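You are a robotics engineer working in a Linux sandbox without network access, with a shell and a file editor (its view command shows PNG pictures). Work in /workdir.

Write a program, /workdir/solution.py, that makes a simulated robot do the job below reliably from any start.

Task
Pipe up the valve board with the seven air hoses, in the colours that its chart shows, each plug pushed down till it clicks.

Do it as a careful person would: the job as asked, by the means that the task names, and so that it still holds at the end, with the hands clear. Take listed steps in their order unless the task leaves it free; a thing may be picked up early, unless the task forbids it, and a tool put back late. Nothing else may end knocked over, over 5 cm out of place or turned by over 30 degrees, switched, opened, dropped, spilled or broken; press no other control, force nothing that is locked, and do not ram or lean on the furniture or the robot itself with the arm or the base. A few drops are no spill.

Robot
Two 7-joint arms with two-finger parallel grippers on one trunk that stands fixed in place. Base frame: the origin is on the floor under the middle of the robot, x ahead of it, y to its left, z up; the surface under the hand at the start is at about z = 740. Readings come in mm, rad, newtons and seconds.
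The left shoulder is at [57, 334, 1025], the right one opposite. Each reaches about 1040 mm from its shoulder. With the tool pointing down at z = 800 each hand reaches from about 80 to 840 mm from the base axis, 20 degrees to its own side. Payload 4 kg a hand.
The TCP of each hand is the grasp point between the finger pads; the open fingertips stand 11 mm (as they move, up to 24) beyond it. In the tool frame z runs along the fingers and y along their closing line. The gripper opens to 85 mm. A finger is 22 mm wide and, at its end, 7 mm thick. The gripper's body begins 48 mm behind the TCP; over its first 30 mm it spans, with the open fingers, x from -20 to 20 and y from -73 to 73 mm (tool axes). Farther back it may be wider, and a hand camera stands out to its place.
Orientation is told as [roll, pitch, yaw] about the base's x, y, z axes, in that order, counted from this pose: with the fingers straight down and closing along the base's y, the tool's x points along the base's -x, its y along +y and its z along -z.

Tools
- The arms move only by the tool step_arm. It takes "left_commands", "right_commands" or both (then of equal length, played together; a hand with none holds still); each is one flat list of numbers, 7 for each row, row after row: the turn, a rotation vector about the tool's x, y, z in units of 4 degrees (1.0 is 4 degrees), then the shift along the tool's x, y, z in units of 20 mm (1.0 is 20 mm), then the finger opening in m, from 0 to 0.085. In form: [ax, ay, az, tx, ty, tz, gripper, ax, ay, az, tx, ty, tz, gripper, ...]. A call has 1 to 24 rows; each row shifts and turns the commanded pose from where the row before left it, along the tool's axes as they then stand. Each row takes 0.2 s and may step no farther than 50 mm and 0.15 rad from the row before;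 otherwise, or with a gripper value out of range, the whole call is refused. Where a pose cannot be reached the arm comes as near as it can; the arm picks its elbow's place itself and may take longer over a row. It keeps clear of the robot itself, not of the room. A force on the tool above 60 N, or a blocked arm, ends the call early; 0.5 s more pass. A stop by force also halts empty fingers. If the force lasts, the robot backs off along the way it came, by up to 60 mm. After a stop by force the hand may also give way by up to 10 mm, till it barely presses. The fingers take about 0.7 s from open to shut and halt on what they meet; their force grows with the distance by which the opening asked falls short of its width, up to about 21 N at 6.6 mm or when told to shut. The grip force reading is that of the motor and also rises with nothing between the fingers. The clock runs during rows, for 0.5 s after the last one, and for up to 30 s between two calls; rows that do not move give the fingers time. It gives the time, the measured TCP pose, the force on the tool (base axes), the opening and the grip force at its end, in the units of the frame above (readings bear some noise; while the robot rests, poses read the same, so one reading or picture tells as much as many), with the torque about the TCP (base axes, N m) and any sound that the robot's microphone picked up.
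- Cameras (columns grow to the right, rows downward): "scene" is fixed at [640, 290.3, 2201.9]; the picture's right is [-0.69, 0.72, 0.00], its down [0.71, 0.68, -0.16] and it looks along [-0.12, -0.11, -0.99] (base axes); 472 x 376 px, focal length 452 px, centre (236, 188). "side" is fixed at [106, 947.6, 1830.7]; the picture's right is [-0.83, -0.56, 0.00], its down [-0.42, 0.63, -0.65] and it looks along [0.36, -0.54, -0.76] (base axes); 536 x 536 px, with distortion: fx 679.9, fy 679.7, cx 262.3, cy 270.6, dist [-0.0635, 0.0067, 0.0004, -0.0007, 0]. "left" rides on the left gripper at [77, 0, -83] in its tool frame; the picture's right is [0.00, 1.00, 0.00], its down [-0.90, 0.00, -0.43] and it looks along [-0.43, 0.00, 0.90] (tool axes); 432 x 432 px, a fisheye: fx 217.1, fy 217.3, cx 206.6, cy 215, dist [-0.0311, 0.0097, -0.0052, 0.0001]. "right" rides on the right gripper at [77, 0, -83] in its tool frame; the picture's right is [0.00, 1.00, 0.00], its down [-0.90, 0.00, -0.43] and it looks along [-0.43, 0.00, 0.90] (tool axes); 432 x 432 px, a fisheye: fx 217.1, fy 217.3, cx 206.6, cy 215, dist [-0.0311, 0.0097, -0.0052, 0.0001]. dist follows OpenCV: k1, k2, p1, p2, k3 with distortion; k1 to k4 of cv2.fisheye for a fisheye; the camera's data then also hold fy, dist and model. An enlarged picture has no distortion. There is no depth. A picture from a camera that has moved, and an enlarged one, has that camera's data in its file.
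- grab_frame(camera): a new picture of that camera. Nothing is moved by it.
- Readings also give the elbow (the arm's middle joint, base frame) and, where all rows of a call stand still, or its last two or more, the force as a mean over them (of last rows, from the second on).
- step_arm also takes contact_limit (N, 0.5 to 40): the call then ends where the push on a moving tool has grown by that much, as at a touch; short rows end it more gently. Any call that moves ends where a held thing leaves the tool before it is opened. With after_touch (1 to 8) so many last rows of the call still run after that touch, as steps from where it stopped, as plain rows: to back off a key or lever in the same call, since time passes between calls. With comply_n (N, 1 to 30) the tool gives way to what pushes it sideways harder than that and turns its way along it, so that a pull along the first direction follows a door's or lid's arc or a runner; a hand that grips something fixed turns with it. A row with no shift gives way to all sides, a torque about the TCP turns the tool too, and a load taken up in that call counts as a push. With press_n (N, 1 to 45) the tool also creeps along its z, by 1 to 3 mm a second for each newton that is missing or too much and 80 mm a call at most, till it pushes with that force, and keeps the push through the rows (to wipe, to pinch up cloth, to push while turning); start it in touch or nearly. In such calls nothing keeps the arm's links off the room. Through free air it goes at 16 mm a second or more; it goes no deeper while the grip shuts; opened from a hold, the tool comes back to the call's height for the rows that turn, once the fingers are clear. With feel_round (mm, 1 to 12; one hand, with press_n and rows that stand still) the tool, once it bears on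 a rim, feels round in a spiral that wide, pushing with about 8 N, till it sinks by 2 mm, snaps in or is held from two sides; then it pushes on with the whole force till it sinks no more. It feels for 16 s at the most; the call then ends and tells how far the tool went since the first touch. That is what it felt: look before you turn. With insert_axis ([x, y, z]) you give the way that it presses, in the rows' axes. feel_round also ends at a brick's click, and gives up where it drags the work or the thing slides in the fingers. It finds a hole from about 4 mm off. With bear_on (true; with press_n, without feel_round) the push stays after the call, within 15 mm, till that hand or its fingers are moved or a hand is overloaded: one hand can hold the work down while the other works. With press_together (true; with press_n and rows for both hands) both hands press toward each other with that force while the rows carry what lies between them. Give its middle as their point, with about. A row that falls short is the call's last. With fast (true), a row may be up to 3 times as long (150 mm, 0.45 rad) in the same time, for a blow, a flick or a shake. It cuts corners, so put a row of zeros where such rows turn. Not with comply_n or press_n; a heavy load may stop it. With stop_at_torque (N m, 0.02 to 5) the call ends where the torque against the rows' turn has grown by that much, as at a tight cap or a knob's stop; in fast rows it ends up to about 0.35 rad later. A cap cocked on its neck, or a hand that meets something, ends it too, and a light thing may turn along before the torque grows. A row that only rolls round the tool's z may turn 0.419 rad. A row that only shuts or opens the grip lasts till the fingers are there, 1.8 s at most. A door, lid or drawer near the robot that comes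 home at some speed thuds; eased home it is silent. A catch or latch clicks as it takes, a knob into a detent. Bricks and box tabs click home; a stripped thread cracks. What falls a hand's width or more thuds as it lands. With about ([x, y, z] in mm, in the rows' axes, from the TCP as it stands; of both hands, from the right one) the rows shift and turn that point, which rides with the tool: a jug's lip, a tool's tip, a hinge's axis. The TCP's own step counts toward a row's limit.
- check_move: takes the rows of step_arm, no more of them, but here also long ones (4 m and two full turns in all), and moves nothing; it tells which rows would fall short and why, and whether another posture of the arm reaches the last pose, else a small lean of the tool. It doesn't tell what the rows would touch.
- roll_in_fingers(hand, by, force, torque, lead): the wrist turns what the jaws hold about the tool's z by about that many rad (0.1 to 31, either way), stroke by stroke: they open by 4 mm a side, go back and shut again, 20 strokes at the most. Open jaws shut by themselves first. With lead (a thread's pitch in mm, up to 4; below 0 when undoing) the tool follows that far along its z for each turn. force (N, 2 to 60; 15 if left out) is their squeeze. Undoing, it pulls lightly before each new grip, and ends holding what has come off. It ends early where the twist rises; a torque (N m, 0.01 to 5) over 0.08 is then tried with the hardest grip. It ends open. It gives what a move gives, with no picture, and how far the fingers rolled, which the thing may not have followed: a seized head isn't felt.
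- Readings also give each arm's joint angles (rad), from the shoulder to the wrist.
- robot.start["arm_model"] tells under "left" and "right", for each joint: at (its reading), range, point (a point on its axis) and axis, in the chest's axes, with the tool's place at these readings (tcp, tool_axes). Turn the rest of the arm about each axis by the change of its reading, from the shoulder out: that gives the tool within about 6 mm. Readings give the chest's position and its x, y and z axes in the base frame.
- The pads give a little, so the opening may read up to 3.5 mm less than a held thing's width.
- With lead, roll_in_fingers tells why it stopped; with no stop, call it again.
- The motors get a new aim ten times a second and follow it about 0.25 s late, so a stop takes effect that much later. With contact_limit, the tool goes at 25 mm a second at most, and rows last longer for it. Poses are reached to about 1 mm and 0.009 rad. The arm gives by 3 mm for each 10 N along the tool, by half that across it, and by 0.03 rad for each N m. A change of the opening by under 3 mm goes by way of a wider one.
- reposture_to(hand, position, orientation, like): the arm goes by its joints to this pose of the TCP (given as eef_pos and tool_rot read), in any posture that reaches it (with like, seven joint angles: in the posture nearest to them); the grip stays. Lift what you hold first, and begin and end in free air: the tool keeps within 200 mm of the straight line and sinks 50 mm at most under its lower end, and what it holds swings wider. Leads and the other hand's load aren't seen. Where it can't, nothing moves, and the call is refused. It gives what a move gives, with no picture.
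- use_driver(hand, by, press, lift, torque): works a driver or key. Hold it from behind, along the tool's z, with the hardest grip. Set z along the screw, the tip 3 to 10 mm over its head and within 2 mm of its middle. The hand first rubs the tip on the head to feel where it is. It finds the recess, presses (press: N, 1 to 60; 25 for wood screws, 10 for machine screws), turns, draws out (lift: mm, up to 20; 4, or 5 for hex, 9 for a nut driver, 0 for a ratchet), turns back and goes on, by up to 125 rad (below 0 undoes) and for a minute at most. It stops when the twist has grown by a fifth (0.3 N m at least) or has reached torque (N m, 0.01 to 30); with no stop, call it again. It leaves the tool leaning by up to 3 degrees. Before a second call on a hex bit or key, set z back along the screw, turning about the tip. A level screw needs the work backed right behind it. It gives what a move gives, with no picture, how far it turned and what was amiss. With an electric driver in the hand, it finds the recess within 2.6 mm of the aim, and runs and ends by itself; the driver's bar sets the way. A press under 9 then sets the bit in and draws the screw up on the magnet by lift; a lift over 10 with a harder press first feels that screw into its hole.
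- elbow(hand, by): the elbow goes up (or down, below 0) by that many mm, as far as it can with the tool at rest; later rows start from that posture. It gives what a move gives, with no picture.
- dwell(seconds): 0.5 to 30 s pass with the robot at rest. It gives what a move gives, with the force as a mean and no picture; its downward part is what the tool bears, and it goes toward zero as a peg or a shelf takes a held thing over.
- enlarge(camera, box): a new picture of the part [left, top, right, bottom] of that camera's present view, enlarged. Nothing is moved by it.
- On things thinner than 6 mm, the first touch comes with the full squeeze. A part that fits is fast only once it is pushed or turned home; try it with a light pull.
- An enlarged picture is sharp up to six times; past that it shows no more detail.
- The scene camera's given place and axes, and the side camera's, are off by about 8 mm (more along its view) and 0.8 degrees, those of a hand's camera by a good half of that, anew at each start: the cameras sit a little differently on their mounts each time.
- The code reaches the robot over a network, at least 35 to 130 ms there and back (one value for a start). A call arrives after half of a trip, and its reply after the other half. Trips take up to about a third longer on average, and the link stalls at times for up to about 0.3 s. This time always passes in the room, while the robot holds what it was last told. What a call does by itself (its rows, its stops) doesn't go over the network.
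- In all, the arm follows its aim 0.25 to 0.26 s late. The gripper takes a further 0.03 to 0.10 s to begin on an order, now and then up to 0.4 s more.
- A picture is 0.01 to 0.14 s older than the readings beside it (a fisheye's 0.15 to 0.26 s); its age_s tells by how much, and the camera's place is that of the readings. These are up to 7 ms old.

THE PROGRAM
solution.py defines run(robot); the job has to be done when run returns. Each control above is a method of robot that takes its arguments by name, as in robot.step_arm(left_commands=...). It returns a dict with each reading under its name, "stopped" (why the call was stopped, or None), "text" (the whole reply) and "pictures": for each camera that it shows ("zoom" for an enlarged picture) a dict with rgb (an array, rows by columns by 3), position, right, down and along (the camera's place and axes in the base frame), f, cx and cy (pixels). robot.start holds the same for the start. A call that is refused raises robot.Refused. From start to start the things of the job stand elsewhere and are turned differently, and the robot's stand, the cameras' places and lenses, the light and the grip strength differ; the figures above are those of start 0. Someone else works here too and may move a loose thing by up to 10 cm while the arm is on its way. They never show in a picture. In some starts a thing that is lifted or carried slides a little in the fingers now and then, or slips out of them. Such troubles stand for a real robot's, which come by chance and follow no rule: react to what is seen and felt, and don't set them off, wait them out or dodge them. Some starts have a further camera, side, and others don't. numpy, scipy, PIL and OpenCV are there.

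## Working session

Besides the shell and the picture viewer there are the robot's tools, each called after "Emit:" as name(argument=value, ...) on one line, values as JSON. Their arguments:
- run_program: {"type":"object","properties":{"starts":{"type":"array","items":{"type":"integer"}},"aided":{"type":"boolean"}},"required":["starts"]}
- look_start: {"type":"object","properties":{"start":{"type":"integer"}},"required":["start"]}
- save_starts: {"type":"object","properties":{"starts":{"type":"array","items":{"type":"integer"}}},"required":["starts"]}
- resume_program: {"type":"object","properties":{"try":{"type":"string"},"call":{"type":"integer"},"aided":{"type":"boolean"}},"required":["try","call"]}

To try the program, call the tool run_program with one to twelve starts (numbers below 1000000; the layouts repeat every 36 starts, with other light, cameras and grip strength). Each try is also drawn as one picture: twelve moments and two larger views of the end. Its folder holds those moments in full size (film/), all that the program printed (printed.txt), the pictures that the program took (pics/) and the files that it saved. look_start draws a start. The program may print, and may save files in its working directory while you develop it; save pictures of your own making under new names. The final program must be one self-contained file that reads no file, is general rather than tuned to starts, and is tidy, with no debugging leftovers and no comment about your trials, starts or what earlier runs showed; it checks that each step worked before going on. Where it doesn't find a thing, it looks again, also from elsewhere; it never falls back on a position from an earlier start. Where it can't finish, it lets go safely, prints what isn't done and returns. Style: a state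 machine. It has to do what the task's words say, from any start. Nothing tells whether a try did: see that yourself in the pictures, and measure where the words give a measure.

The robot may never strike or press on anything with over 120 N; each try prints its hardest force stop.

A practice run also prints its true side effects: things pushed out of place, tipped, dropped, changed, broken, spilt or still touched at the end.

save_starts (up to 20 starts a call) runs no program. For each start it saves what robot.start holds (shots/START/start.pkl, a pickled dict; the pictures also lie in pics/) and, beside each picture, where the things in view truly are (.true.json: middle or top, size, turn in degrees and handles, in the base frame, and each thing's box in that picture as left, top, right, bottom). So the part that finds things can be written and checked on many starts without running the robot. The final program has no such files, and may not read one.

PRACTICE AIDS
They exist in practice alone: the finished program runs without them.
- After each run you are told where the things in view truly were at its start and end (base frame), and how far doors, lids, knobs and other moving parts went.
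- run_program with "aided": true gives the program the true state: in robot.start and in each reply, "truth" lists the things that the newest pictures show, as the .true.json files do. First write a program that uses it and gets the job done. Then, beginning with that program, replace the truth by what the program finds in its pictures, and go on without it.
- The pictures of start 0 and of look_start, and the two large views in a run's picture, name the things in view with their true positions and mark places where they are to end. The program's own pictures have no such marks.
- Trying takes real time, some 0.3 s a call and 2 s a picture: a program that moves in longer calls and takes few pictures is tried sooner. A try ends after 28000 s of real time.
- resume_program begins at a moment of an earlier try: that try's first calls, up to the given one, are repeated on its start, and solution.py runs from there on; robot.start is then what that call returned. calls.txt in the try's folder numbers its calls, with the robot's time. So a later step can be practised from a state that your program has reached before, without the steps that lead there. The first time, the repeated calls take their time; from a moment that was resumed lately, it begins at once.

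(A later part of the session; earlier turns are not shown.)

```bash
cd /workdir && cat src/f_job.py | head -620
```

```text
class Job:
    """The state machine: each state is a method that returns the next one.

    A plug can only be pushed home in the slanted grasp, and that is only to be had in the air. So one hand lifts a hose
    by a plug, the other takes the plug that hangs down, they change places, and the first takes its plug anew.
    """

    def __init__(self, robot):
        self.robot = robot
        self.arms = Arms(robot)
        self.board = self.planner = None
        self.calibrated = False
        self.seated, self.skipped = set(), set()
        self.line = None  # the line of the chart that is in work
        self.held = {}  # for each hand that holds a plug: where the plug is in its tool frame
        self.fit = []  # the hands whose grasp is fit for pushing in, the upper one first
        self.hand = self.hose = self.plug = self.view = None  # what the next state works with
        self.yaws = self.escort = None
        self.missed = []  # places where a lying plug was not got
        self.shunned = {}  # for a port: the yaws at which a plug did not go in
        self.failed = None  # the state that did not work last
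        self.troubles = self.failed_takes = 0

    def run(self):
        state = self.decide
        while state:
            self.note("state", state.__name__)
            try:
                state = state()
            except Trouble as trouble:
                print("Trouble in %s: %s" % (state.__name__, trouble))
                self.note("TROUBLE", trouble)
                self.failed, state = state, self.recover

    def note(self, *words):
        pass

    # What is done and what is held

    @property
    def valve_hand(self):
        return self.line[3]

    @property
    def anchored(self):
        """Whether the hose in work is plugged into its valve."""
        return self.line is not None and self.line[0] in self.seated

    def waiting(self):
        """The lines of the chart that are not begun."""
        return [line for line in CHART if line[0] not in self.seated | self.skipped]

    def has_plug(self, hand):
        return 11 < self.arms.opening(hand) < 15

    def check_holding(self):
        for hand in self.held:
            if not self.has_plug(hand):
                raise Trouble("the %s hand has no plug in its fingers" % hand)

    def nose(self, hand):
        return self.held[hand].from_tool(self.arms.measured(hand)).nose

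    def look_in_hand(self, hand):
        """Where a hand's camera sees its plug."""
        return fit_carried(self.arms.look(hand, self.arms.point(hand, self.held[hand].middle)), self.held[hand])

    def check_sliding(self, hand):
        """Looks whether a plug has moved in the fingers since its taking, and if so notes where it is now."""
        before, now = self.held[hand], self.look_in_hand(hand)
        slid = now.score > 0.55 and (length(now.middle - before.middle) > 3 or abs(now.slant - before.slant) > 7)
        if slid:
            self.held[hand] = now.centred()
        self.note("in hand", hand, "SLID" if slid else "", now)

    # Poses and moves

    def side_pose(self, hand, x, y, z, pitch, yaw):
        """A pose in the board's frame, given for the left hand and mirrored for the right."""
        return self.arms.drawn_in(hand, pose(self.board.to_base([x, SIDE[hand] * y, z]), pitch, SIDE[hand] * yaw))

    def station_yaw(self, hand):
        return SIDE[self.valve_hand] * (VALVE_YAW if hand == self.valve_hand else CYLINDER_YAW)

    def holding_pose(self, hand, higher=0.0):
        """The pose in which a hand lets the free plug hang at the station; after a miss it turns the hose a little."""
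        held, yaw = self.held[hand], self.station_yaw(hand)
        pitch = -held.slant
        if held.slant > 60:
            pitch, yaw = HOLDING_PITCH, yaw - SIDE[self.valve_hand] * 180
        q = pose(np.zeros(3), pitch, yaw + SIDE[hand] * (0, 15, 28)[self.failed_takes % 3])
        return shifted(q, STATION * [1, SIDE[self.valve_hand], 1] + higher * UP - dangling(held, q).nose)

    def upright(self, hand, nose):
        return upright_pose(self.held[hand], nose, self.yaws[hand])

    def carry(self, speed, **ways):
        """Follows waypoints as far as the arms reach, and checks that no plug was lost on the way."""
        self.arms.go(speed, **{hand: [self.arms.drawn_in(hand, q) for q in way] for hand, way in ways.items()})
        self.check_holding()

    def rest(self, hand, stand=0):
        """Brings an empty hand to one of three stands from which it overlooks the table at its side."""
        x, y, yaw = ((-130, 390, 90), (-190, 330, 115), (-70, 360, 65))[stand % 3]
        q = self.side_pose(hand, x, y, TRAVEL_Z, -5, yaw)
        if self.arms.aim[hand][2] < TRAVEL_Z - 20:
            self.arms.go(**{hand: self.arms.drawn_in(hand, at_height(self.arms.aim[hand], TRAVEL_Z))})
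        self.arms.swing(hand, q)

    def close_on(self, hand, plug):
        self.arms.set_grip(hand, 0)
        self.held[hand] = plug.to_tool(self.arms.measured(hand)).centred()
        self.check_holding()

    def let_go(self, hand, opening, back=0.0):
        self.arms.set_grip(hand, opening)
        self.held.pop(hand, None)
        self.fit = [other for other in self.fit if other != hand]
        if back:
            self.arms.move(120, **{hand: self.arms.drawn_in(hand, drawn_back(self.arms.aim[hand], back))})

    # Looking for hoses

    def survey(self, hand):
        """Looks over the table at one hand's side: gives the view and the loose hoses, with which lie on which."""
        arms, side = self.arms, SIDE[hand]
        self.rest(hand, self.troubles)
        view = arms.look(hand)
        self.planner.note_chart(view, side)

        def hidden(grid):
            x, y, _ = np.moveaxis(self.board.to_board(grid), 2, 0)
            behind = x > np.where(np.abs(y) < 200, 50, self.planner.chart_edge[side])
            return self.board.covers(grid) | behind | (x < TABLE_FRONT) | (np.abs(y) > 590) | ~view.past_fingers(grid)

        middle = self.board.to_base([-130, side * 340, 0])[:2]
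        hoses = find_hoses(view, [plug for colour in COLOURS for plug in find_plugs(view, colour, middle - 250, middle + 250, hidden)])
        for a, b in itertools.combinations(hoses, 2):
            alike = a.colour == b.colour
            for i, j in () if alike and len(a.plugs + b.plugs) < 4 else crossings(a, b)[:4]:
                near = arms.look(hand, a.line[i], 36)
                under = unbroken(near, a, i) < unbroken(near, b, j)
                a.weave.append((i, under or alike, b))
                b.weave.append((j, not under or alike, a))
        self.note("survey", hand, self.planner.chart_edge, [(h.colour, len(h.plugs), "".join("OU"[int(u)] for _, u, _ in sorted(h.weave, key=lambda c: c[0]))) for h in hoses])
        return view, hoses

    def clutter(self, view, plug):
        """The share of the table under the fingers that other plugs and hoses cover, if a plug is taken by its body."""
        along, across = np.meshgrid(np.arange(-12, 12.1, 1.5), np.r_[-19:-9:1.5, 10:20:1.5])
        level = unit(plug.axis * [1, 1, 0])
        spots = plug.middle + along[..., None] * level + across[..., None] * np.cross(UP, level)
        tints = [view.sample(likeness(view.rgb, colour), view.project(spots)) for colour in COLOURS]
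        return float(np.mean((np.max(tints, axis=0) > 0.25) & ~self.board.covers(spots)))

    def comes_to_rest(self, hand, plug):
        """Watches a hanging plug for a while; tells whether it has stopped swinging."""
        last = self.arms.look(hand, plug.middle, 90)
        for _ in range(6):
            self.arms.wait(1.2)
            views = [self.arms.look(hand, plug.middle, 90) for _ in range(2)]
            motion, last = max(np.sum(novelty(view, last) > 0.2) for view in views), views[-1]
            self.note("motion", motion)
            if motion < 200:
                return True
        return False

    def calm(self, hand, plug):
        """Stills a swinging plug between the nearly shut fingers, and comes back."""
        back, way = self.arms.aim[hand], way_in(taking_pose(plug, self.station_yaw(hand), SLANTED.slant))
        self.arms.grip[hand] = 85.0
        self.carry(100, **{hand: way})
        self.arms.set_grip(hand, 20)
        self.arms.wait(2.0)
        self.arms.grip[hand] = 60.0
        self.carry(70, **{hand: way[::-1] + [back]})

    def was_missed(self, plug):
        return sum(length(place - plug.middle) < 15 for place in self.missed)

    # States

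    def decide(self):
        """Chooses the next step from what the hands hold and what is plugged in."""
        if not self.calibrated:
            return self.locate_board
        if self.troubles > 9 or self.anchored and not self.fit:
            return self.lay_down if self.held else self.skip_line
        if self.anchored:
            return self.bring_to_cylinder
        if not self.held:
            return self.find_plug if self.waiting() else self.finish
        if self.failed_takes > 3 or not all(map(self.has_plug, self.held)):
            return self.lay_down
        if len(self.held) == 1:
            return self.hang
        return self.bring_to_valve if self.fit == [OTHER[self.valve_hand], self.valve_hand] else self.change_places

    def locate_board(self):
        arms = self.arms
        for hand in HANDS if self.troubles else ():
            arms.travel(hand, pose([380 + 60 * (self.troubles % 3), SIDE[hand] * 200, 1100], 0, SIDE[hand] * 30), TRAVEL_Z)
        self.board, match = find_board([arms.look(hand) for hand in HANDS])
        self.note("board", self.board.origin, self.board.yaw, match)
        self.planner = Planner(arms, self.board, self.seated)
        arms.wall_y = self.board.origin[1] + WALL_Y
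        for hand in sorted(HANDS, key=lambda hand: -SIDE[hand] * arms.aim[hand][1]):
            self.rest(hand)
        return self.calibrate

    def calibrate(self):
        """Each hand looks at the ports from three sides; that gives the board's place and how its camera sits."""
        arms, boards = self.arms, []
        for hand in HANDS:
            sightings = []
            for x, y, z, pitch, yaw in ((-170, 50, 930, 0, 170), (-100, 0, 895, 50, 90), (-40, 30, 930, -20, 40)):
                q = self.side_pose(hand, x, y, z, pitch, yaw)
                q[5] += arms.bearing(hand, q) if pitch < 0 else 0
                arms.travel(hand, arms.drawn_in(hand, q), 890)
                view = arms.look(hand)
                holes = {port: find_hole(view, self.board.port(port), 15) for port in PORTS}
                sightings += [(view, port, pixel) for port, pixel in holes.items() if pixel is not None]
            self.rest(hand)
            if len(sightings) < 12:
                raise Trouble("too few ports are seen")
            board, arms.mount[hand], error = fit_board_and_mount(sightings, self.board)
            self.note("calibration", hand, len(sightings), board.origin, board.yaw, arms.mount[hand][0], error)
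            boards.append(np.r_[board.origin[:2], board.yaw, board.origin[2]])
        if length(boards[0] - boards[1]) > 5:
            raise Trouble("the two hands see the board at different places")
        self.board = self.planner.board = Board(*np.mean(boards, axis=0))
        self.calibrated, self.troubles = True, 0
        return self.decide

    def find_plug(self):
        """Chooses the next line and a plug for it: inner ports first, and of crossed hoses the one that comes out best."""
        waiting, options = self.waiting(), []
        self.line, self.failed_takes = waiting[0], 0
        self.rest(OTHER[self.valve_hand])
        for hand in (self.valve_hand, OTHER[self.valve_hand]):
            view, hoses = self.survey(hand)
            for hose, (rank, line) in itertools.product(hoses, enumerate(waiting)):
                for plug in hose.plugs if hose.colour == line[2] else ():
                    cost = self.planner.best_grasp(hand, plug)[0] + 300 * self.clutter(view, plug) + 50 * max(0.7 - plug.score, 0)
                    cost += 150 * (len(hose.plugs) < 2) + 100 * self.was_missed(plug) + 600 * hose.burdened(plug)
                    cost += 50 * hose.extra_tangle(plug) - 40 * bool(hose.weave) + 200 * (hand != line[3])
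                    cost += 30 * rank + sum(300 for inner in waiting[:rank] if inner[3] == line[3])
                    options.append((cost, line, hand, hose, plug, view))
            best = min(options, key=lambda option: option[0], default=[np.inf])
            if best[0] < 120:
                break
        if best[0] == np.inf:
            raise Trouble("no plug is found to take")
        _, self.line, self.hand, self.hose, self.plug, self.view = best
        self.note("way", round(best[0]), self.line[0], self.plug, self.hand, self.clutter(self.view, self.plug))
        crowded = self.clutter(self.view, self.plug) > 0.33 or self.was_missed(self.plug)
        return self.spread if crowded and self.troubles < 7 and self.failed != self.spread else self.pick

    def spread(self):
        """Pinches a hose behind its plug and draws it aside, so that the plug comes clear of what lies beside it."""
        arms, hand, plug, pinches, drags = self.arms, self.hand, self.plug, [], []
        line = self.hose.line_from(plug)
        for i in range(13, 40, 2):
            way = unit((line[i - 1] - line[i + 1]) * [1, 1, 0])
            piece = Plug(plug.colour, np.r_[line[i, :2], TABLE_Z + 2] + way * BODY_LENGTH / 2, way)
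            cost, roll = self.planner.best_grasp(hand, piece)
            pinches.append((cost + 400 * self.clutter(self.view, piece) + 4 * i, self.planner.grasp_pose(hand, piece, roll)))
        for distance, way in itertools.product((40, 70), map(heading, range(0, 360, 30))):
            swept = sum(self.clutter(self.view, plug.shifted(share * distance * way)) * share for share in (0.33, 0.67, 1))
            x, y, _ = self.board.to_board(line + distance * way).T
            stray = np.max([TABLE_FRONT + 50 - x, x - 40, 215 - np.abs(y), np.abs(y) - 540, 0 * x], axis=0)
            drags.append((300 * swept + 60 * abs(way @ plug.axis) + 0.5 * distance + 2 * stray.max(), distance * way))
        (cost, q), (_, drag) = (min(options, key=lambda option: option[0]) for options in (pinches, drags))
        self.note("spread", cost, q, drag)
        if cost == np.inf:
            raise Trouble("the hose cannot be reached")
        self.troubles += 1
        arms.grip[hand] = 18.0
        arms.travel(hand, shifted(q, 14 * UP), 900)
        arms.move(options={"contact_limit": 6}, **{hand: q})
        arms.set_grip(hand, 0)
        pinched = arms.opening(hand) > 0.7
        if pinched:
            arms.go(60, **{hand: [arms.drawn_in(hand, shifted(q, by)) for by in (12 * UP, drag + 12 * UP, drag + 7 * UP)]})
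        self.let_go(hand, 18, back=60)
        if not pinched:
            raise Trouble("the hose was missed")
        return self.decide

    def pick(self):
        """Looks closely at a lying plug from two places, takes it by its body and lifts it over any hose that pins its own."""
        arms, hand, plug = self.arms, self.hand, self.plug
        roll = self.planner.best_grasp(hand, plug)[1]
        planned = self.planner.grasp_pose(hand, plug, roll)

        def above(height):
            return shifted(on_turn(self.planner.grasp_pose(hand, plug, roll), planned[5]), height * UP)

        aside = unit(np.cross(UP, plug.axis))
        aside *= np.sign(aside @ (arms.shoulder[hand] - plug.nose))
        arms.grip[hand] = 21.0
        arms.travel(hand, arms.drawn_in(hand, shifted(planned, 85 * UP + 65 * aside)), 900)
        views = [arms.look(hand, plug.middle, 60)]
        sight = (self.view.position - plug.middle) / (self.view.position - plug.middle)[2]
        guesses = [plug.dipped(dip).shifted(sight * rise) for rise, dip in ((0, 0), (4, 15), (10, 0), (14, 20), (25, 30))]
        self.missed.append(plug.middle)
        plug = fit_lying(views, guesses, spread=(20, 20, 5), lean=0.1).grounded(self.board, views[-1].position)
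        self.note("first look", plug)
        if plug.score < 0.5:
            raise Trouble("the plug is not where it lay")
        arms.go(**{hand: [above(60), above(30)]})
        views.append(arms.look(hand, plug.middle))
        plug = fit_lying(views, [plug, plug.dipped(0).grounded(self.board, views[0].position)])
        plug = plug.grounded(self.board, views[-1].position)
        self.note("second look", plug)
        if plug.score < 0.4:
            raise Trouble("the two looks at the plug disagree")
        arms.go(100, **{hand: above(14)})
        arms.settle(hand, above(14))
        arms.move(options={"contact_limit": 6}, **{hand: above(0)})
        self.note("down", above(0), arms.measured(hand) - above(0), arms.force(hand), bool(arms.reading["stopped"]))
        if arms.measured(hand)[2] > above(5)[2]:
            raise Trouble("a finger has come down on something")
        self.close_on(hand, plug)
        over = np.mean(self.hose.pinned_at() or [arms.aim[hand][:3]], axis=0)
        self.carry(120, **{hand: [shifted(arms.aim[hand], 50 * UP), np.r_[over[:2], CROSSING_Z, arms.aim[hand][3:]]]})
        self.missed.pop()
        return self.decide

    def hang(self):
        """Lifts the held plug till the other one hangs free and any hose lifted along has slid off; then to the station."""
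        arms, (holder,) = self.arms, self.held
        hoisted = arms.drawn_in(holder, self.holding_pose(holder, HOISTED))
        if arms.aim[holder][2] < hoisted[2] - 120:
            self.rest(OTHER[holder])
            arms.swing(holder, self.planner.best_hoist(holder, np.r_[arms.aim[holder][:2], hoisted[2:]]))
        arms.swing(holder, hoisted)
        self.check_holding()
        return self.take

    def change_places(self):
        """The lower hand goes up with its plug and the upper one comes down past it; unless that sits well, it lets go."""
        arms = self.arms
        giver, holder = sorted(HANDS, key=lambda hand: -arms.aim[hand][2])
        start, yaw = dict(arms.aim), self.station_yaw(giver)
        end = {holder: self.holding_pose(holder, HOISTED)}
        place = dangling(self.held[holder], end[holder]).nose + 25 * UP - 20 * heading(yaw)
        apart = unit(heading(self.station_yaw(holder)) - heading(yaw))
        rolls = self.held[giver].slant > 60
        end[giver] = pose(place, -min(self.held[giver].slant, HOLDING_PITCH), yaw, self.held[giver].nose)
        ways = {holder: [], giver: []}
        for share in np.linspace(0, 1, 13)[1:]:
            for hand, out in ((holder, -90), (giver, 130)):
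                ways[hand].append(shifted(start[hand] + share * (end[hand] - start[hand]), out * np.sin(np.pi * share) * apart))
            if rolls:
                ways[giver][-1] = rolled(ways[giver][-1], start[giver], end[giver], share)
        self.carry(160, **ways)
        if giver in self.fit:
            self.fit = [holder, giver]
            return self.decide
        self.let_go(giver, 45, back=60)
        return self.take

    def take(self):
        """The free hand looks from two sides at the station, before and after the free plug is let down to it."""
        arms, (holder,) = self.arms, self.held
        hand, lowered = OTHER[holder], self.holding_pose(holder)
        expected, befores = dangling(self.held[holder], lowered), []
        looks = viewing_poses(expected, self.station_yaw(hand))[::SIDE[self.valve_hand] * (1 if hand != self.valve_hand else -1)]
        self.failed_takes += 1
        arms.grip[hand] = 60.0
        arms.swing(hand, looks[0])
        for q in looks:
            self.carry(150, **{hand: [q]})
            befores.append(arms.look(hand, expected.middle, 90))
        self.carry(50, **{holder: [lowered]})
        if not self.comes_to_rest(hand, expected):
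            self.calm(hand, expected)
            self.comes_to_rest(hand, expected)
        second = arms.look(hand, expected.middle, 90)
        self.carry(150, **{hand: [looks[0]]})
        self.hand, self.plug = hand, find_hanging([arms.look(hand, expected.middle, 90), second], befores, expected)
        self.note("expected", expected)
        self.note("taker sees", self.plug)
        if self.plug.score < 0.45:
            raise Trouble("no plug is seen to hang at the station")
        return self.grip_hanging

    def grip_hanging(self):
        """Shuts the fingers on the hanging plug and checks how it sits; after a miss the hand leans farther off the hose."""
        arms, hand, plug = self.arms, self.hand, self.plug
        q = taking_pose(plug, self.station_yaw(hand), SLANTED.slant + (2 if self.failed_takes < 2 else 7))
        if abs(plug.to_tool(q).axis[1]) > 0.15 or self.planner.strain(hand, q) == np.inf:
            raise Trouble("the plug does not hang well for taking")
        arms.grip[hand] = 32.0
        self.carry(120, **{hand: way_in(q)[:-1]})
        self.carry(60, **{hand: [q]})
        arms.settle(hand, q)
        self.close_on(hand, plug)
        seen = self.look_in_hand(hand)
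        self.note("in hand", hand, "expected", self.held[hand])
        self.note("in hand", hand, "taken", seen)
        self.held[hand] = seen.centred()
        if seen.score < 0.55 or length(seen.middle - SLANTED.middle) > 4.5 or not 19 < seen.slant < 43:
            raise Trouble("the plug does not sit well in the fingers")
        self.fit.append(hand)
        self.failed_takes = 0
        self.carry(80, **{hand: [shifted(arms.aim[hand], 30 * UP)]})
        return self.decide

    def bring_to_valve(self):
        """Brings the lower plug over its valve while the other hand holds the hose up and away."""
        self.hand, name = self.valve_hand, self.line[0]
        port, other = self.board.port(name), OTHER[self.valve_hand]
        yaw = self.planner.best_insertion(self.hand, self.held[self.hand], name, SIDE[self.hand] * 270, self.shunned.get(name, ()))
        escort, other_yaw = self.planner.best_escort(self.hand, name, yaw)
        self.yaws = {self.hand: yaw, other: other_yaw}
        self.note("line", name, self.hand, round(yaw), round(other_yaw), escort)
        for speed, places in ((160, [np.r_[place[:2], CROSSING_Z] for place in (self.nose(self.hand), port)]), (100, [port + 20 * UP])):
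            self.carry(speed, **{hand: [self.upright(hand, place + (hand == other) * escort) for place in places] for hand in HANDS})
        self.check_sliding(self.hand)
        return self.enter

    def bring_to_cylinder(self):
        (hand,) = self.fit
        self.hand, name = hand, self.line[1]
        port = self.board.port(name)
        toward_valve = azimuth(self.board.port(self.line[0]) - port)
        self.yaws[hand] = self.planner.best_insertion(hand, self.held[hand], name, toward_valve, self.shunned.get(name, ()),
                                                      self.arms.aim[OTHER[hand]])
        self.note("cylinder", name, round(self.yaws[hand]), round(toward_valve))
        self.carry(140, **{hand: [self.upright(hand, port + 150 * UP)]})
        self.carry(80, **{hand: [self.upright(hand, port + 20 * UP)]})
        self.check_sliding(hand)
        return self.enter

    def enter(self):
        """Sets the plug's tip into its port, by feel where it meets the rim; a hose that lies over the port is brushed aside."""
        arms, hand, name = self.arms, self.hand, self.line[self.anchored]
        port = self.board.port(name)
        self.shunned.setdefault(name, []).append(self.yaws[hand])
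        for brushing in (None, 180, 90):
            if brushing:
                side = port + 18 * heading(self.yaws[hand] + brushing)
                self.carry(40, **{hand: [shifted(arms.aim[hand], (port + 25 * UP - self.nose(hand)) * UP)]})
                self.check_sliding(hand)
                places = side + 25 * UP, side + 14 * UP, 1.5 * port - 0.5 * side + 14 * UP, port + 15 * UP
                self.carry(40, **{hand: [self.upright(hand, place) for place in places]})
            arms.settle(hand, self.upright(hand, port + 16 * UP), within=0.5)
            arms.move(options={"contact_limit": 3}, **{hand: self.upright(hand, port + 4 * UP)})
            self.note("entered", name, self.nose(hand) - port, arms.force(hand), bool(arms.reading["stopped"]))
            if self.nose(hand)[2] > port[2] + 8:
                arms.feel_down(hand, 6, 6)
                self.note("felt", name, self.nose(hand) - port)
            self.check_holding()
            off = self.nose(hand) - port
            if "snap" in arms.heard or off[2] < 8.5 and length(off[:2]) < 6:
                return self.push_home
        raise Trouble("the plug does not find " + name)

    def push_home(self):
        """Pushes the plug down till it clicks; where it binds, tilts it a little about its tip and pushes again."""
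        arms, hand, name = self.arms, self.hand, self.line[self.anchored]
        port, start, tip = self.board.port(name), arms.measured(hand), self.held[hand].at(TIP_LENGTH)
        pivot, inward = arms.point(hand, tip), unit((arms.shoulder[hand] - port) * [1, 1, 0])
        for tilt in (0, 7, -7):
            if tilt and "snap" not in arms.heard:
                arms.move(20, **{hand: [start, pose(pivot, start[4] + tilt, start[5], tip, start[3])]})
            if "snap" not in arms.heard:
                way = 4 * inward + (port - 15 * UP - self.nose(hand)) * UP
                arms.move(options={"contact_limit": 24}, **{hand: shifted(arms.measured(hand), way)})
                self.note("pushed", name, tilt, self.nose(hand) - port, arms.heard, arms.force(hand))
            if "snap" in arms.heard:
                self.seated.add(name)
                self.troubles, self.missed, self.failed = 0, [], None
                self.line = None if name == self.line[1] else self.line
                return self.release
        raise Trouble("the plug does not click into " + name)

    def release(self):
        arms, hand = self.arms, self.hand
        arms.move(**{hand: arms.measured(hand)})
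        self.note("peek")
        self.let_go(hand, 24)
        back = shifted(drawn_back(arms.aim[hand], 70), -15 * heading(arms.aim[hand][5]))
        way = [drawn_back(arms.aim[hand], 35), back, at_height(back, TRAVEL_Z)]
        arms.go(50, options={"contact_limit": 4}, **{hand: [arms.drawn_in(hand, q) for q in way]})
        self.rest(hand)
        self.note("peek")
        return self.decide

    def lay_down(self):
        """Lays the hose on the table at a hand's side, or its free end beside its valve, and lets go of it."""
        arms = self.arms
        if len(self.held) == 2:
            self.let_go(min(HANDS, key=lambda hand: arms.aim[hand][2]), 45, back=60)
        (hand,) = self.held
        self.rest(OTHER[hand])
        if not self.anchored:
            over = self.side_pose(hand, -170, 340, 1150, 0, 180)
            arms.swing(hand, self.planner.best_hoist(hand, np.r_[over[:2], arms.aim[hand][2:]]))
            arms.swing(hand, over)
            arms.go(120, **{hand: self.side_pose(hand, -50, 340, 830, 0, 180)})
        arms.move(options={"contact_limit": 3}, **{hand: at_height(arms.aim[hand], TABLE_Z + (90 if self.anchored else 30))})
        self.let_go(hand, 45, back=60)
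        return self.decide

    def skip_line(self):
        self.skipped.add(self.line[0])
        self.line, self.troubles, self.missed = None, 0, []
        return self.decide

    def recover(self):
        """Takes stock of the hands after a step that did not work, and brings them up into free air."""
        arms = self.arms
        self.troubles += 1
        if self.troubles > 14 or self.troubles > 3 and not self.calibrated:
            return self.finish
        if "other arm" in arms.reading["text"]:
            arms.part()
        for hand in list(self.held):
            if not 0.7 < arms.opening(hand) < 15:
                self.let_go(hand, 45, back=60)
        self.fit = [hand for hand in self.fit if self.has_plug(hand)]
        for hand in set(HANDS) - set(self.held):
            if arms.aim[hand][2] < TRAVEL_Z - 20:
                arms.go(100, **{hand: arms.drawn_in(hand, drawn_back(arms.aim[hand], 50))})
        heights = sorted(arms.aim[hand][2] for hand in self.held)
        rise = max((least - z for least, z in zip((TRAVEL_Z, HANGING_Z), heights)), default=0)
        rise = min(rise, HANGING_Z - max(heights, default=0))
        if rise > 20:
            arms.move(100, **{hand: arms.drawn_in(hand, shifted(arms.aim[hand], rise * UP)) for hand in self.held})
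        first_miss = self.failed in (self.enter, self.push_home) and len(self.shunned[self.line[self.anchored]]) % 2
        if len(self.held) == 2 and not first_miss:
            self.let_go(min(HANDS, key=lambda hand: (self.has_plug(hand), arms.aim[hand][2])), 45, back=60)
        return self.decide

    def finish(self):
        for hand in HANDS if self.board else ():
            try:
                if hand in self.held:
                    self.let_go(hand, 45, back=45)
                self.rest(hand)
            except Trouble as trouble:
                print("The %s hand could not be drawn clear: %s" % (hand, trouble))
        missing = [port for line in CHART for port in line[:2] if port not in self.seated]
        print("Not plugged in: " + ", ".join(missing) if missing else "All seven hoses are plugged in.")
        return None


def run(robot):
    Job(robot).run()
```

```bash
cd /workdir && cat src/a_geometry.py src/b_board.py src/c_hanging.py src/c_held.py
```

```text
import copy
import itertools

import cv2
import numpy as np
from scipy.optimize import least_squares
from scipy.spatial.transform import Rotation

DEG = np.pi / 180
UP = np.array([0.0, 0.0, 1.0])
HANDS = ("left", "right")
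OTHER = {"left": "right", "right": "left"}
SIDE = {"left": 1, "right": -1}

# The chart, in the order of work: each line's valve port, its other port, its hose's colour, and the hand for the valve.
CHART = [("2A", "RAM OUT", "blue", "left"), ("2B", "RAM BACK", "white", "right"), ("1B", "SLIDE BACK", "white", "left"),
         ("1A", "SLIDE OUT", "blue", "left"), ("3A", "CLAMP OUT", "blue", "right"), ("P", "AIR", "red", "left"),
         ("3B", "CLAMP BACK", "white", "right")]

# The board: x and y from port 2A (x toward the chart), z as in the base frame.
TABLE_Z = 740.0
PLATE_Z = 750.0
PLATE = (-245.0, 45.0, -185.0, 190.0)
PORTS = {"P": (0, 155, 789), "1A": (0, 100, 789), "1B": (0, 60, 789), "2A": (0, 0, 789),
         "2B": (0, -40, 789), "3A": (0, -100, 789), "3B": (0, -140, 789),
         "AIR": (-124, 155.3, 796.7), "RAM OUT": (-99, 80, 799), "RAM BACK": (-184, 80, 799),
         "SLIDE OUT": (-99, -20, 799), "SLIDE BACK": (-164, -20, 799),
         "CLAMP OUT": (-99, -120, 799), "CLAMP BACK": (-144, -120, 799)}
HOLE_R = 4.0
TABLE_FRONT = -315.0
WALL_Y = -610.0

WRIST_ROOM = 85.0  # what the wrist's middle keeps from the wall
WRIST = 310.0  # from the TCP back to the wrist
UPPER_ARM, FOREARM = 421.0, 314.0
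REACH = 726.0  # the longest way from shoulder to wrist

# The hand camera in the tool frame: its place and its right, down and along axes as columns.
CAMERA_AT = np.array([77.0, 0.0, -83.0])
CAMERA_AXES = np.array([[0, -0.9026, -0.4305], [1, 0, 0], [0, -0.4305, 0.9026]])


def unit(v):
    v = np.asarray(v, float)
    return v / np.linalg.norm(v, axis=-1, keepdims=True)


def length(v):
    return float(np.linalg.norm(v))


def turn(vector):
    return Rotation.from_rotvec(vector).as_matrix()


def turn_vector(matrix):
    return Rotation.from_matrix(matrix).as_rotvec()


def angle_between(a, b):
    return float(np.degrees(np.arccos(np.clip(unit(a) @ unit(b), -1, 1))))


def heading(degrees):
    return np.array([np.cos(degrees * DEG), np.sin(degrees * DEG), 0.0])


def azimuth(v):
    return float(np.degrees(np.arctan2(v[1], v[0])))


def tool_axes(angles):
    """The tool's axes for [roll, pitch, yaw] in degrees."""
    return Rotation.from_euler("xyz", angles, degrees=True).as_matrix() * [-1, 1, -1]


def pose(point, pitch, yaw, tool_point=(0, 0, 0), roll=0.0):
    """The pose [x, y, z, roll, pitch, yaw] that brings a point of the tool to a point of the room."""
    angles = [roll, pitch, yaw]
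    return np.r_[np.asarray(point, float) - tool_axes(angles) @ tool_point, angles]


def pose_of(position, axes, yaw):
    """The pose for a TCP and the tool's axes, its yaw on the turn nearest to a given one."""
    angles = Rotation.from_matrix(axes * [-1, 1, -1]).as_euler("xyz", degrees=True)
    return on_turn(np.r_[position, angles], yaw)


def on_turn(q, yaw):
    return np.r_[q[:5], q[5] + 360 * np.round((yaw - q[5]) / 360)]


def at_height(q, z):
    return np.r_[q[:2], z, q[3:]]


def drawn_back(q, by):
    return shifted(q, -by * tool_axes(q[3:])[:, 2])


def shifted(q, by):
    return q + np.r_[by, 0, 0, 0]


def wrist(q):
    return q[:3] - WRIST * tool_axes(q[3:])[:, 2]


class Board:
    """Where the valve board lies."""

    def __init__(self, x, y, yaw, z=0.0):
        self.origin = np.array([x, y, z], float)
        self.yaw = yaw
        self.axes = turn(UP * yaw * DEG)

    def to_base(self, points):
        return np.asarray(points, float) @ self.axes.T + self.origin

    def to_board(self, points):
        return (np.asarray(points, float) - self.origin) @ self.axes

    def port(self, name):
        return self.to_base(PORTS[name])

    def covers(self, points):
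        x, y, _ = np.moveaxis(self.to_board(points), -1, 0)
        return (x > PLATE[0]) & (x < PLATE[1]) & (y > PLATE[2]) & (y < PLATE[3])

    def floor(self, points):
        """The height of the table or the plate under points."""
        return np.where(self.covers(points), PLATE_Z, TABLE_Z)


class View:
    """A hand camera's picture with the tool pose that it was taken from."""

    def __init__(self, picture, tcp, mount=(CAMERA_AT, CAMERA_AXES)):
        self.picture = picture
        self.rgb = picture["rgb"]
        self.f = picture["f"]
        self.focal = np.array([picture["f"], picture.get("fy", picture["f"])])
        self.centre = np.array([picture["cx"], picture["cy"]])
        self.fisheye = picture.get("model") == "fisheye"
        self.tcp = np.asarray(tcp, float)
        self.tool = np.column_stack([picture[k] for k in ("right", "down", "along")]) @ CAMERA_AXES.T
        self.position = self.tcp + self.tool @ mount[0]
        self.axes = self.tool @ mount[1]

    def mounted(self, mount):
        return View(self.picture, self.tcp, mount)

    def project(self, points):
        d = (np.asarray(points, float) - self.position) @ self.axes
        if not self.fisheye:
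            return self.centre + self.focal * d[..., :2] / np.maximum(d[..., 2:], 1e-3)
        r = np.maximum(np.hypot(d[..., 0], d[..., 1]), 1e-9)
        t = np.minimum(np.arctan2(r, d[..., 2]), 1.5)
        bent = t * np.polyval(np.r_[self.picture["dist"][::-1], 1], t * t)
        return self.centre + self.focal * d[..., :2] * (bent / r)[..., None]

    def rays(self):
        """For an enlarged picture: the line of sight of each pixel."""
        pixels = np.dstack(np.meshgrid(*map(np.arange, self.rgb.shape[1::-1]))) + 0.5
        return unit(np.dstack([(pixels - self.centre) / self.focal, np.ones(self.rgb.shape[:2])]) @ self.axes.T)

    def shows(self, pixels, margin=2):
        height, width = self.rgb.shape[:2]
        inside = np.all((pixels >= margin) & (pixels <= np.array([width, height]) - 1 - margin), axis=-1)
        if self.fisheye:
            inside &= np.linalg.norm(pixels - self.centre, axis=-1) < 0.5 * width
        return inside

    def past_fingers(self, points):
        """Whether points are seen clear of the hand's own fingers."""
        d = (points - self.position) @ self.tool
        return d[..., 0] > -0.57 * d[..., 2]

    def in_tool_frame(self):
        view = copy.copy(self)
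        view.position, view.axes = (self.position - self.tcp) @ self.tool, self.tool.T @ self.axes
        return view

    def sample(self, image, pixels):
        """Values of an image of this view at an array (rows, columns, 2) of pixel places."""
        places = (pixels - 0.5).astype(np.float32)
        return cv2.remap(image, places[..., 0], places[..., 1], cv2.INTER_LINEAR, borderMode=cv2.BORDER_REPLICATE)


def level_grid(low, high, z, cell):
    """Points of a level plane; rows run along x and columns along y."""
    x, y = np.meshgrid(np.arange(low[0], high[0], cell), np.arange(low[1], high[1], cell), indexing="ij")
    return np.dstack([x, y, np.full_like(x, z, dtype=float)])


def find_board(views):
    """Rough place of the board, a light plate on a dark table with a blue block, and how well it matches."""
    cell = 4.0
    grid = level_grid((100, -700), (1200, 700), PLATE_Z, cell)
    light, blue, count = (np.zeros(grid.shape[:2], np.float32) for _ in range(3))
    for view in views:
        pixels = view.project(grid)
        seen = view.shows(pixels)
        grey = view.sample(view.rgb, pixels).min(axis=2).astype(np.float32)
        light += seen * np.clip((grey - 125) / 30, -1, 1)
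        rgb = view.sample(view.rgb, view.project(grid + UP * 30)).astype(np.float32)
        blue += seen * np.clip((rgb[..., 2] - rgb[..., 0] - 20) / 30, 0, 1)
        count += seen
    light, blue = light / np.maximum(count, 1), blue / np.maximum(count, 1)
    half = 80
    spots = level_grid((-half * cell,) * 2, ((half + 1) * cell,) * 2, 0, cell)
    best = (-np.inf, None)
    for yaw in np.arange(-30, 30.1, 2):
        x, y, _ = np.moveaxis(Board(0, 0, yaw).to_board(spots), 2, 0)
        depth = np.minimum(x - PLATE[0], np.minimum(y - PLATE[2], PLATE[3] - y))
        rim = (np.sign(depth) * (np.abs(depth) < 24) * (x < -20)).astype(np.float32)
        block = (np.hypot(x - PORTS["AIR"][0], y - PORTS["AIR"][1]) < 22).astype(np.float32)
        score = (cv2.filter2D(light, -1, rim / np.abs(rim).sum(), borderType=cv2.BORDER_CONSTANT)
                 + 0.3 * cv2.filter2D(blue, -1, block / block.sum(), borderType=cv2.BORDER_CONSTANT))
        i, j = np.unravel_index(score.argmax(), score.shape)
        if score[i, j] > best[0]:
            best = (float(score[i, j]), Board(*grid[i, j, :2], yaw))
    return best[1], best[0]


def find_hole(view, guess, reach):
    """The pixel of a port's dark hole within reach (mm) of a guessed place, or None."""
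    cell = 0.25
    half = reach + 8
    grid = level_grid(guess[:2] - half, guess[:2] + half, guess[2], cell)
    pixels = view.project(grid)
    if not view.shows(view.project(guess), 15):
        return None
    grey = view.sample(view.rgb, pixels).astype(np.float32).mean(axis=2)
    radius = np.hypot(*np.mgrid[-28:29, -28:29]) * cell
    match = cv2.matchTemplate(grey, np.clip(radius - HOLE_R, -0.5, 0.5).astype(np.float32), cv2.TM_CCOEFF_NORMED,
                              mask=(radius < 7).astype(np.float32))
    match = np.nan_to_num(match, posinf=0)
    i, j = np.unravel_index(match.argmax(), match.shape)
    if match[i, j] < 0.75:
        return None
    centre = grid[i + 28, j + 28]
    spokes = np.array([heading(a) for a in range(0, 360, 10)])
    steps = np.arange(2.5, 5.55, 0.1)
    whole = view.rgb.astype(np.float32).mean(axis=2)
    for _ in range(2):
        profile = view.sample(whole, view.project(centre + spokes[:, None] * steps[:, None]))
        rise = np.maximum(np.diff(profile, axis=1), 0) ** 2 + 1e-6
        rim = rise @ (steps[:-1] + 0.05) / rise.sum(axis=1)
        design = np.c_[spokes[:, :2], np.ones(len(spokes))]
        fit = np.linalg.lstsq(design, rim, rcond=None)[0]
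        centre = centre + np.r_[fit[:2], 0]
    if np.std(rim - design @ fit) > 0.15 or abs(fit[2] - HOLE_R) > 0.5:
        return None
    return view.project(centre)


def fit_board_and_mount(sightings, board):
    """The board's place and the camera's mount that best explain (view, port, pixel) sightings of one hand."""
    def unpack(x):
        return Board(*x[:4]), (CAMERA_AT + x[4:7], turn(x[7:10]) @ CAMERA_AXES)

    def errors(x):
        fitted, mount = unpack(x)
        misses = [(view.mounted(mount).project(fitted.port(name)) - pixel) * 2000 / view.f
                  for view, name, pixel in sightings]
        return np.r_[np.ravel(misses), x[3] / 0.1, x[4:7] / 5, x[7:10] / 0.01]

    start = np.r_[board.origin[:2], board.yaw, np.zeros(7)]
    fit = least_squares(errors, start, loss="soft_l1", x_scale=np.r_[np.ones(7), np.full(3, 0.005)])
    return (*unpack(fit.x), float(np.median(np.abs(fit.fun))))


def novelty(view, before):
    """How much each pixel of an enlarged view differs from an earlier view from about the same place."""
    now = view.rgb.astype(np.float32)
    behind = view.sample(before.rgb.astype(np.float32), before.project(view.position + 350 * view.rays()))
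    behind *= np.median((now + 1) / (behind + 1))
    try:
        warp = cv2.findTransformECC(now.mean(axis=2), behind.mean(axis=2), np.eye(2, 3, dtype=np.float32), cv2.MOTION_AFFINE,
                                    (cv2.TERM_CRITERIA_COUNT, 8, 0), None, 3)[1]
        behind = cv2.warpAffine(behind, warp, now.shape[1::-1], flags=cv2.INTER_LINEAR | cv2.WARP_INVERSE_MAP,
                                borderMode=cv2.BORDER_REPLICATE)
    except cv2.error:
        pass
    return np.linalg.norm(cv2.GaussianBlur(log_picture(now) - log_picture(behind), (0, 0), 0.6), axis=2)


def hanging_sights(view, change, expected):
    """Lines of sight to what looks most like an upright plug near an expected place."""
    sight = unit(expected.middle - view.position)
    up, right = np.mgrid[-36:33:1.0, -100:100:1.0]
    across = unit(np.cross(UP, sight))
    grid = expected.middle + up[..., None] * np.cross(sight, across) + right[..., None] * across
    pixels = view.project(grid)
    broad = cv2.morphologyEx(change, cv2.MORPH_OPEN, np.ones((5, 5), np.uint8))
    tint = view.sample(broad / (broad + 0.1), pixels) * view.shows(pixels)
    score = np.max([plug_scores(tint, cell, (-24, -12, 0, 12, 24))[0] for cell in (0.9, 1.1, 1.3)], axis=0)
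    peaks = np.argwhere((score == cv2.dilate(score, np.ones((11, 11), np.uint8))) & (score > 0.03))
    return sorted(((score[i, j], unit(grid[i, j] - view.position)) for i, j in peaks), key=lambda sight: -sight[0])[:5]


def hanging_scores(view, change, noses, axes, gap):
    """How well places of a plug explain the edges in a view and the outline of what is new in it."""
    steps = edge_steps(view, np.dstack([log_picture(view.rgb), change]), noses, axes, gap)
    outline = np.delete(steps[..., 3], range(1, len(RIMS)), axis=1)
    return 0.6 * edge_scores(steps[..., :3]) + 0.4 * np.mean(outline / (np.abs(outline) + 0.12), axis=1)


def find_hanging(views, befores, expected):
    """The plug that has come to hang near an expected place: found where its sights in two views cross, then fitted."""
    changes, guesses, chance = [novelty(*pair) for pair in zip(views, befores)], [], np.random.default_rng(0)

    def doubt(middles):
        return np.sum(((middles - expected.middle) / [400, 400, 90]) ** 2, axis=-1)

    for (a, one), (b, other) in itertools.product(*(hanging_sights(*pair, expected) for pair in zip(views, changes))):
        steps = np.linalg.lstsq(np.c_[one, -other], views[1].position - views[0].position, rcond=None)[0]
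        ends = views[0].position + steps[0] * one, views[1].position + steps[1] * other
        guesses.append((length(ends[0] - ends[1]) / 20 + 4 * doubt(np.mean(ends, axis=0)) - a - b, np.mean(ends, axis=0)))
    middles = [middle for _, middle in sorted(guesses, key=lambda guess: guess[0])[:4]] + [expected.middle]
    best = np.c_[middles, np.zeros((len(middles), 2))]
    for gap, scatter, kept in ((1.4, 3.0, 60), (1.1, 1.4, 40), (0.8, 0.9, 20), (0.6, 0.5, 10), (0.45, 0.3, 5), (0.4, 0.15, 1)):
        steps = chance.normal(size=(len(best), 4000 // len(best), 5)) * scatter * np.array([0.8, 0.8, 1.3, 0.05, 0.05])
        x = np.vstack([best, (best[:, None] + steps).reshape(-1, 5)])
        axes = unit(np.c_[x[:, 3:], -np.ones(len(x))])
        noses = x[:, :3] + axes * BODY_LENGTH / 2
        scores = np.array([hanging_scores(*pair, noses, axes, gap) for pair in zip(views, changes)])
        order = np.argsort(doubt(x[:, :3]) - scores.mean(axis=0))[:kept]
        best = x[order]
    return Plug(expected.colour, noses[order[0]], axes[order[0]], float(scores[:, order[0]].min()))


# The edges of a plug that is seen from behind and aside. Rims: station, radius, weight, and whether the side toward
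# the hose is the lighter one (1) or may be either (0). Sides: two stations and a radius.
RIMS = ((11.6, 2.9, 0.6, 0), (-0.6, 6.6, 1.5, 0), (-26.7, 6.0, 0.7, 1), (-28.3, 5.9, 0.7, 0), (-28.1, 3.7, 0.7, 0),
        (-34.7, 3.35, 1.5, 1))
SIDES = ((4, 10, 3.5), (-6, -2, 6.25), (-26, -15, 6.0), (-34, -30, 3.55))


def plug_edges():
    """Points along the edges and their normals, each as station, way toward the camera and way aside."""
    angles, zero = np.linspace(-1.1, 1.1, 9), np.zeros(9)
    edges = [(np.c_[zero + s, r * np.cos(angles), r * np.sin(angles)], np.c_[zero + 1, zero, zero]) for s, r, _, _ in RIMS]
    edges += [(np.c_[np.linspace(a, b, 9), zero + r * r / 130, zero + sign * r], np.c_[zero, zero, zero + sign])
              for a, b, r in SIDES for sign in (-1, 1)]
    return np.array(edges).swapaxes(0, 1).reshape(2, -1, 3)


def edge_steps(view, image, noses, axes, gap):
    """For each of many places of a plug: how far an image's channels drop across each edge, outward or toward the tip."""
    points, normals = plug_edges()
    image = cv2.GaussianBlur(image, (0, 0), 0.6 * gap * view.f / length(noses.mean(axis=0) - view.position))
    aside = unit(np.cross(axes, view.position - noses))
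    frames = np.stack([axes, np.cross(aside, axes), aside], axis=1)
    rear, front = (view.sample(image, view.project(noses[:, None] + (points + k * normals) @ frames)) for k in (-gap, gap))
    return (rear - front).reshape(len(noses), len(points) // 9, 9, -1).mean(axis=2)


def edge_scores(steps):
    """How well places of a plug explain a picture's edges, from the steps in its three channels."""
    weights, signed = np.r_[np.array(RIMS)[:, 2:], [(0.35, 0)] * 2 * len(SIDES)].T
    sizes = np.linalg.norm(steps, axis=2) * (steps.sum(axis=2) * signed >= 0)
    return sizes / (sizes + 0.12) @ weights / weights.sum()


def log_picture(rgb):
    return np.log(rgb.astype(np.float32) + 20)


def fit_held(view, guess, doubt, sideways):
    """Where a plug is between the fingers; doubt(noses, axes) weighs against places that are unlikely."""
    view, chance = view.in_tool_frame(), np.random.default_rng(0)
    sight = unit((guess.middle - view.position) * [1, 0, 1])
    ways = np.array([sight[::-1] * [1, 0, -1], sight, [0, 1, 0]])

    def places(x):
        slants = (guess.slant + x[:, 3]) * DEG
        axes = np.c_[np.sin(slants), np.zeros(len(x)), np.cos(slants)]
        return guess.middle + x[:, :3] @ ways + axes * BODY_LENGTH / 2, axes

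    x = np.array(list(itertools.product(0.35 * np.arange(-30, 31), range(-12, 13, 3), sideways, range(-30, 31, 2))), float)
    x = x[np.argsort(doubt(*places(x)))[:12000]]
    for gap, kept in ((0.35, 60), (0.25, 20), (0.2, 5), (0.2, 1)):
        scores = edge_scores(edge_steps(view, log_picture(view.rgb), *places(x), gap))
        order = np.argsort(doubt(*places(x)) - scores)[:kept]
        best = x[order]
        scatter = chance.normal(size=(kept, 2400 // kept, 4)) * np.array([0.6, 4, 0.6, 3]) * gap
        x = np.vstack([best, (best[:, None] + scatter).reshape(-1, 4)])
    (nose,), (axis,) = places(best)
    return Plug(guess.colour, nose, axis, float(scores[order[0]]))


def surprise(off, usual):
    return 0.02 * np.log1p((off / usual) ** 2)


def fit_carried(view, held):
    """The plug in the fingers, where it may have slid along itself or turned since it was last seen."""
    def doubt(noses, axes):
        shifts = noses - axes * BODY_LENGTH / 2 - held.middle
        along = shifts @ held.axis
        return (surprise(along, 1.5) + surprise(np.linalg.norm(shifts - along[:, None] * held.axis, axis=1), 0.7)
                + surprise(np.linalg.norm(axes - held.axis, axis=1), 4 * DEG))

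    return fit_held(view, held, doubt, (0,))
```

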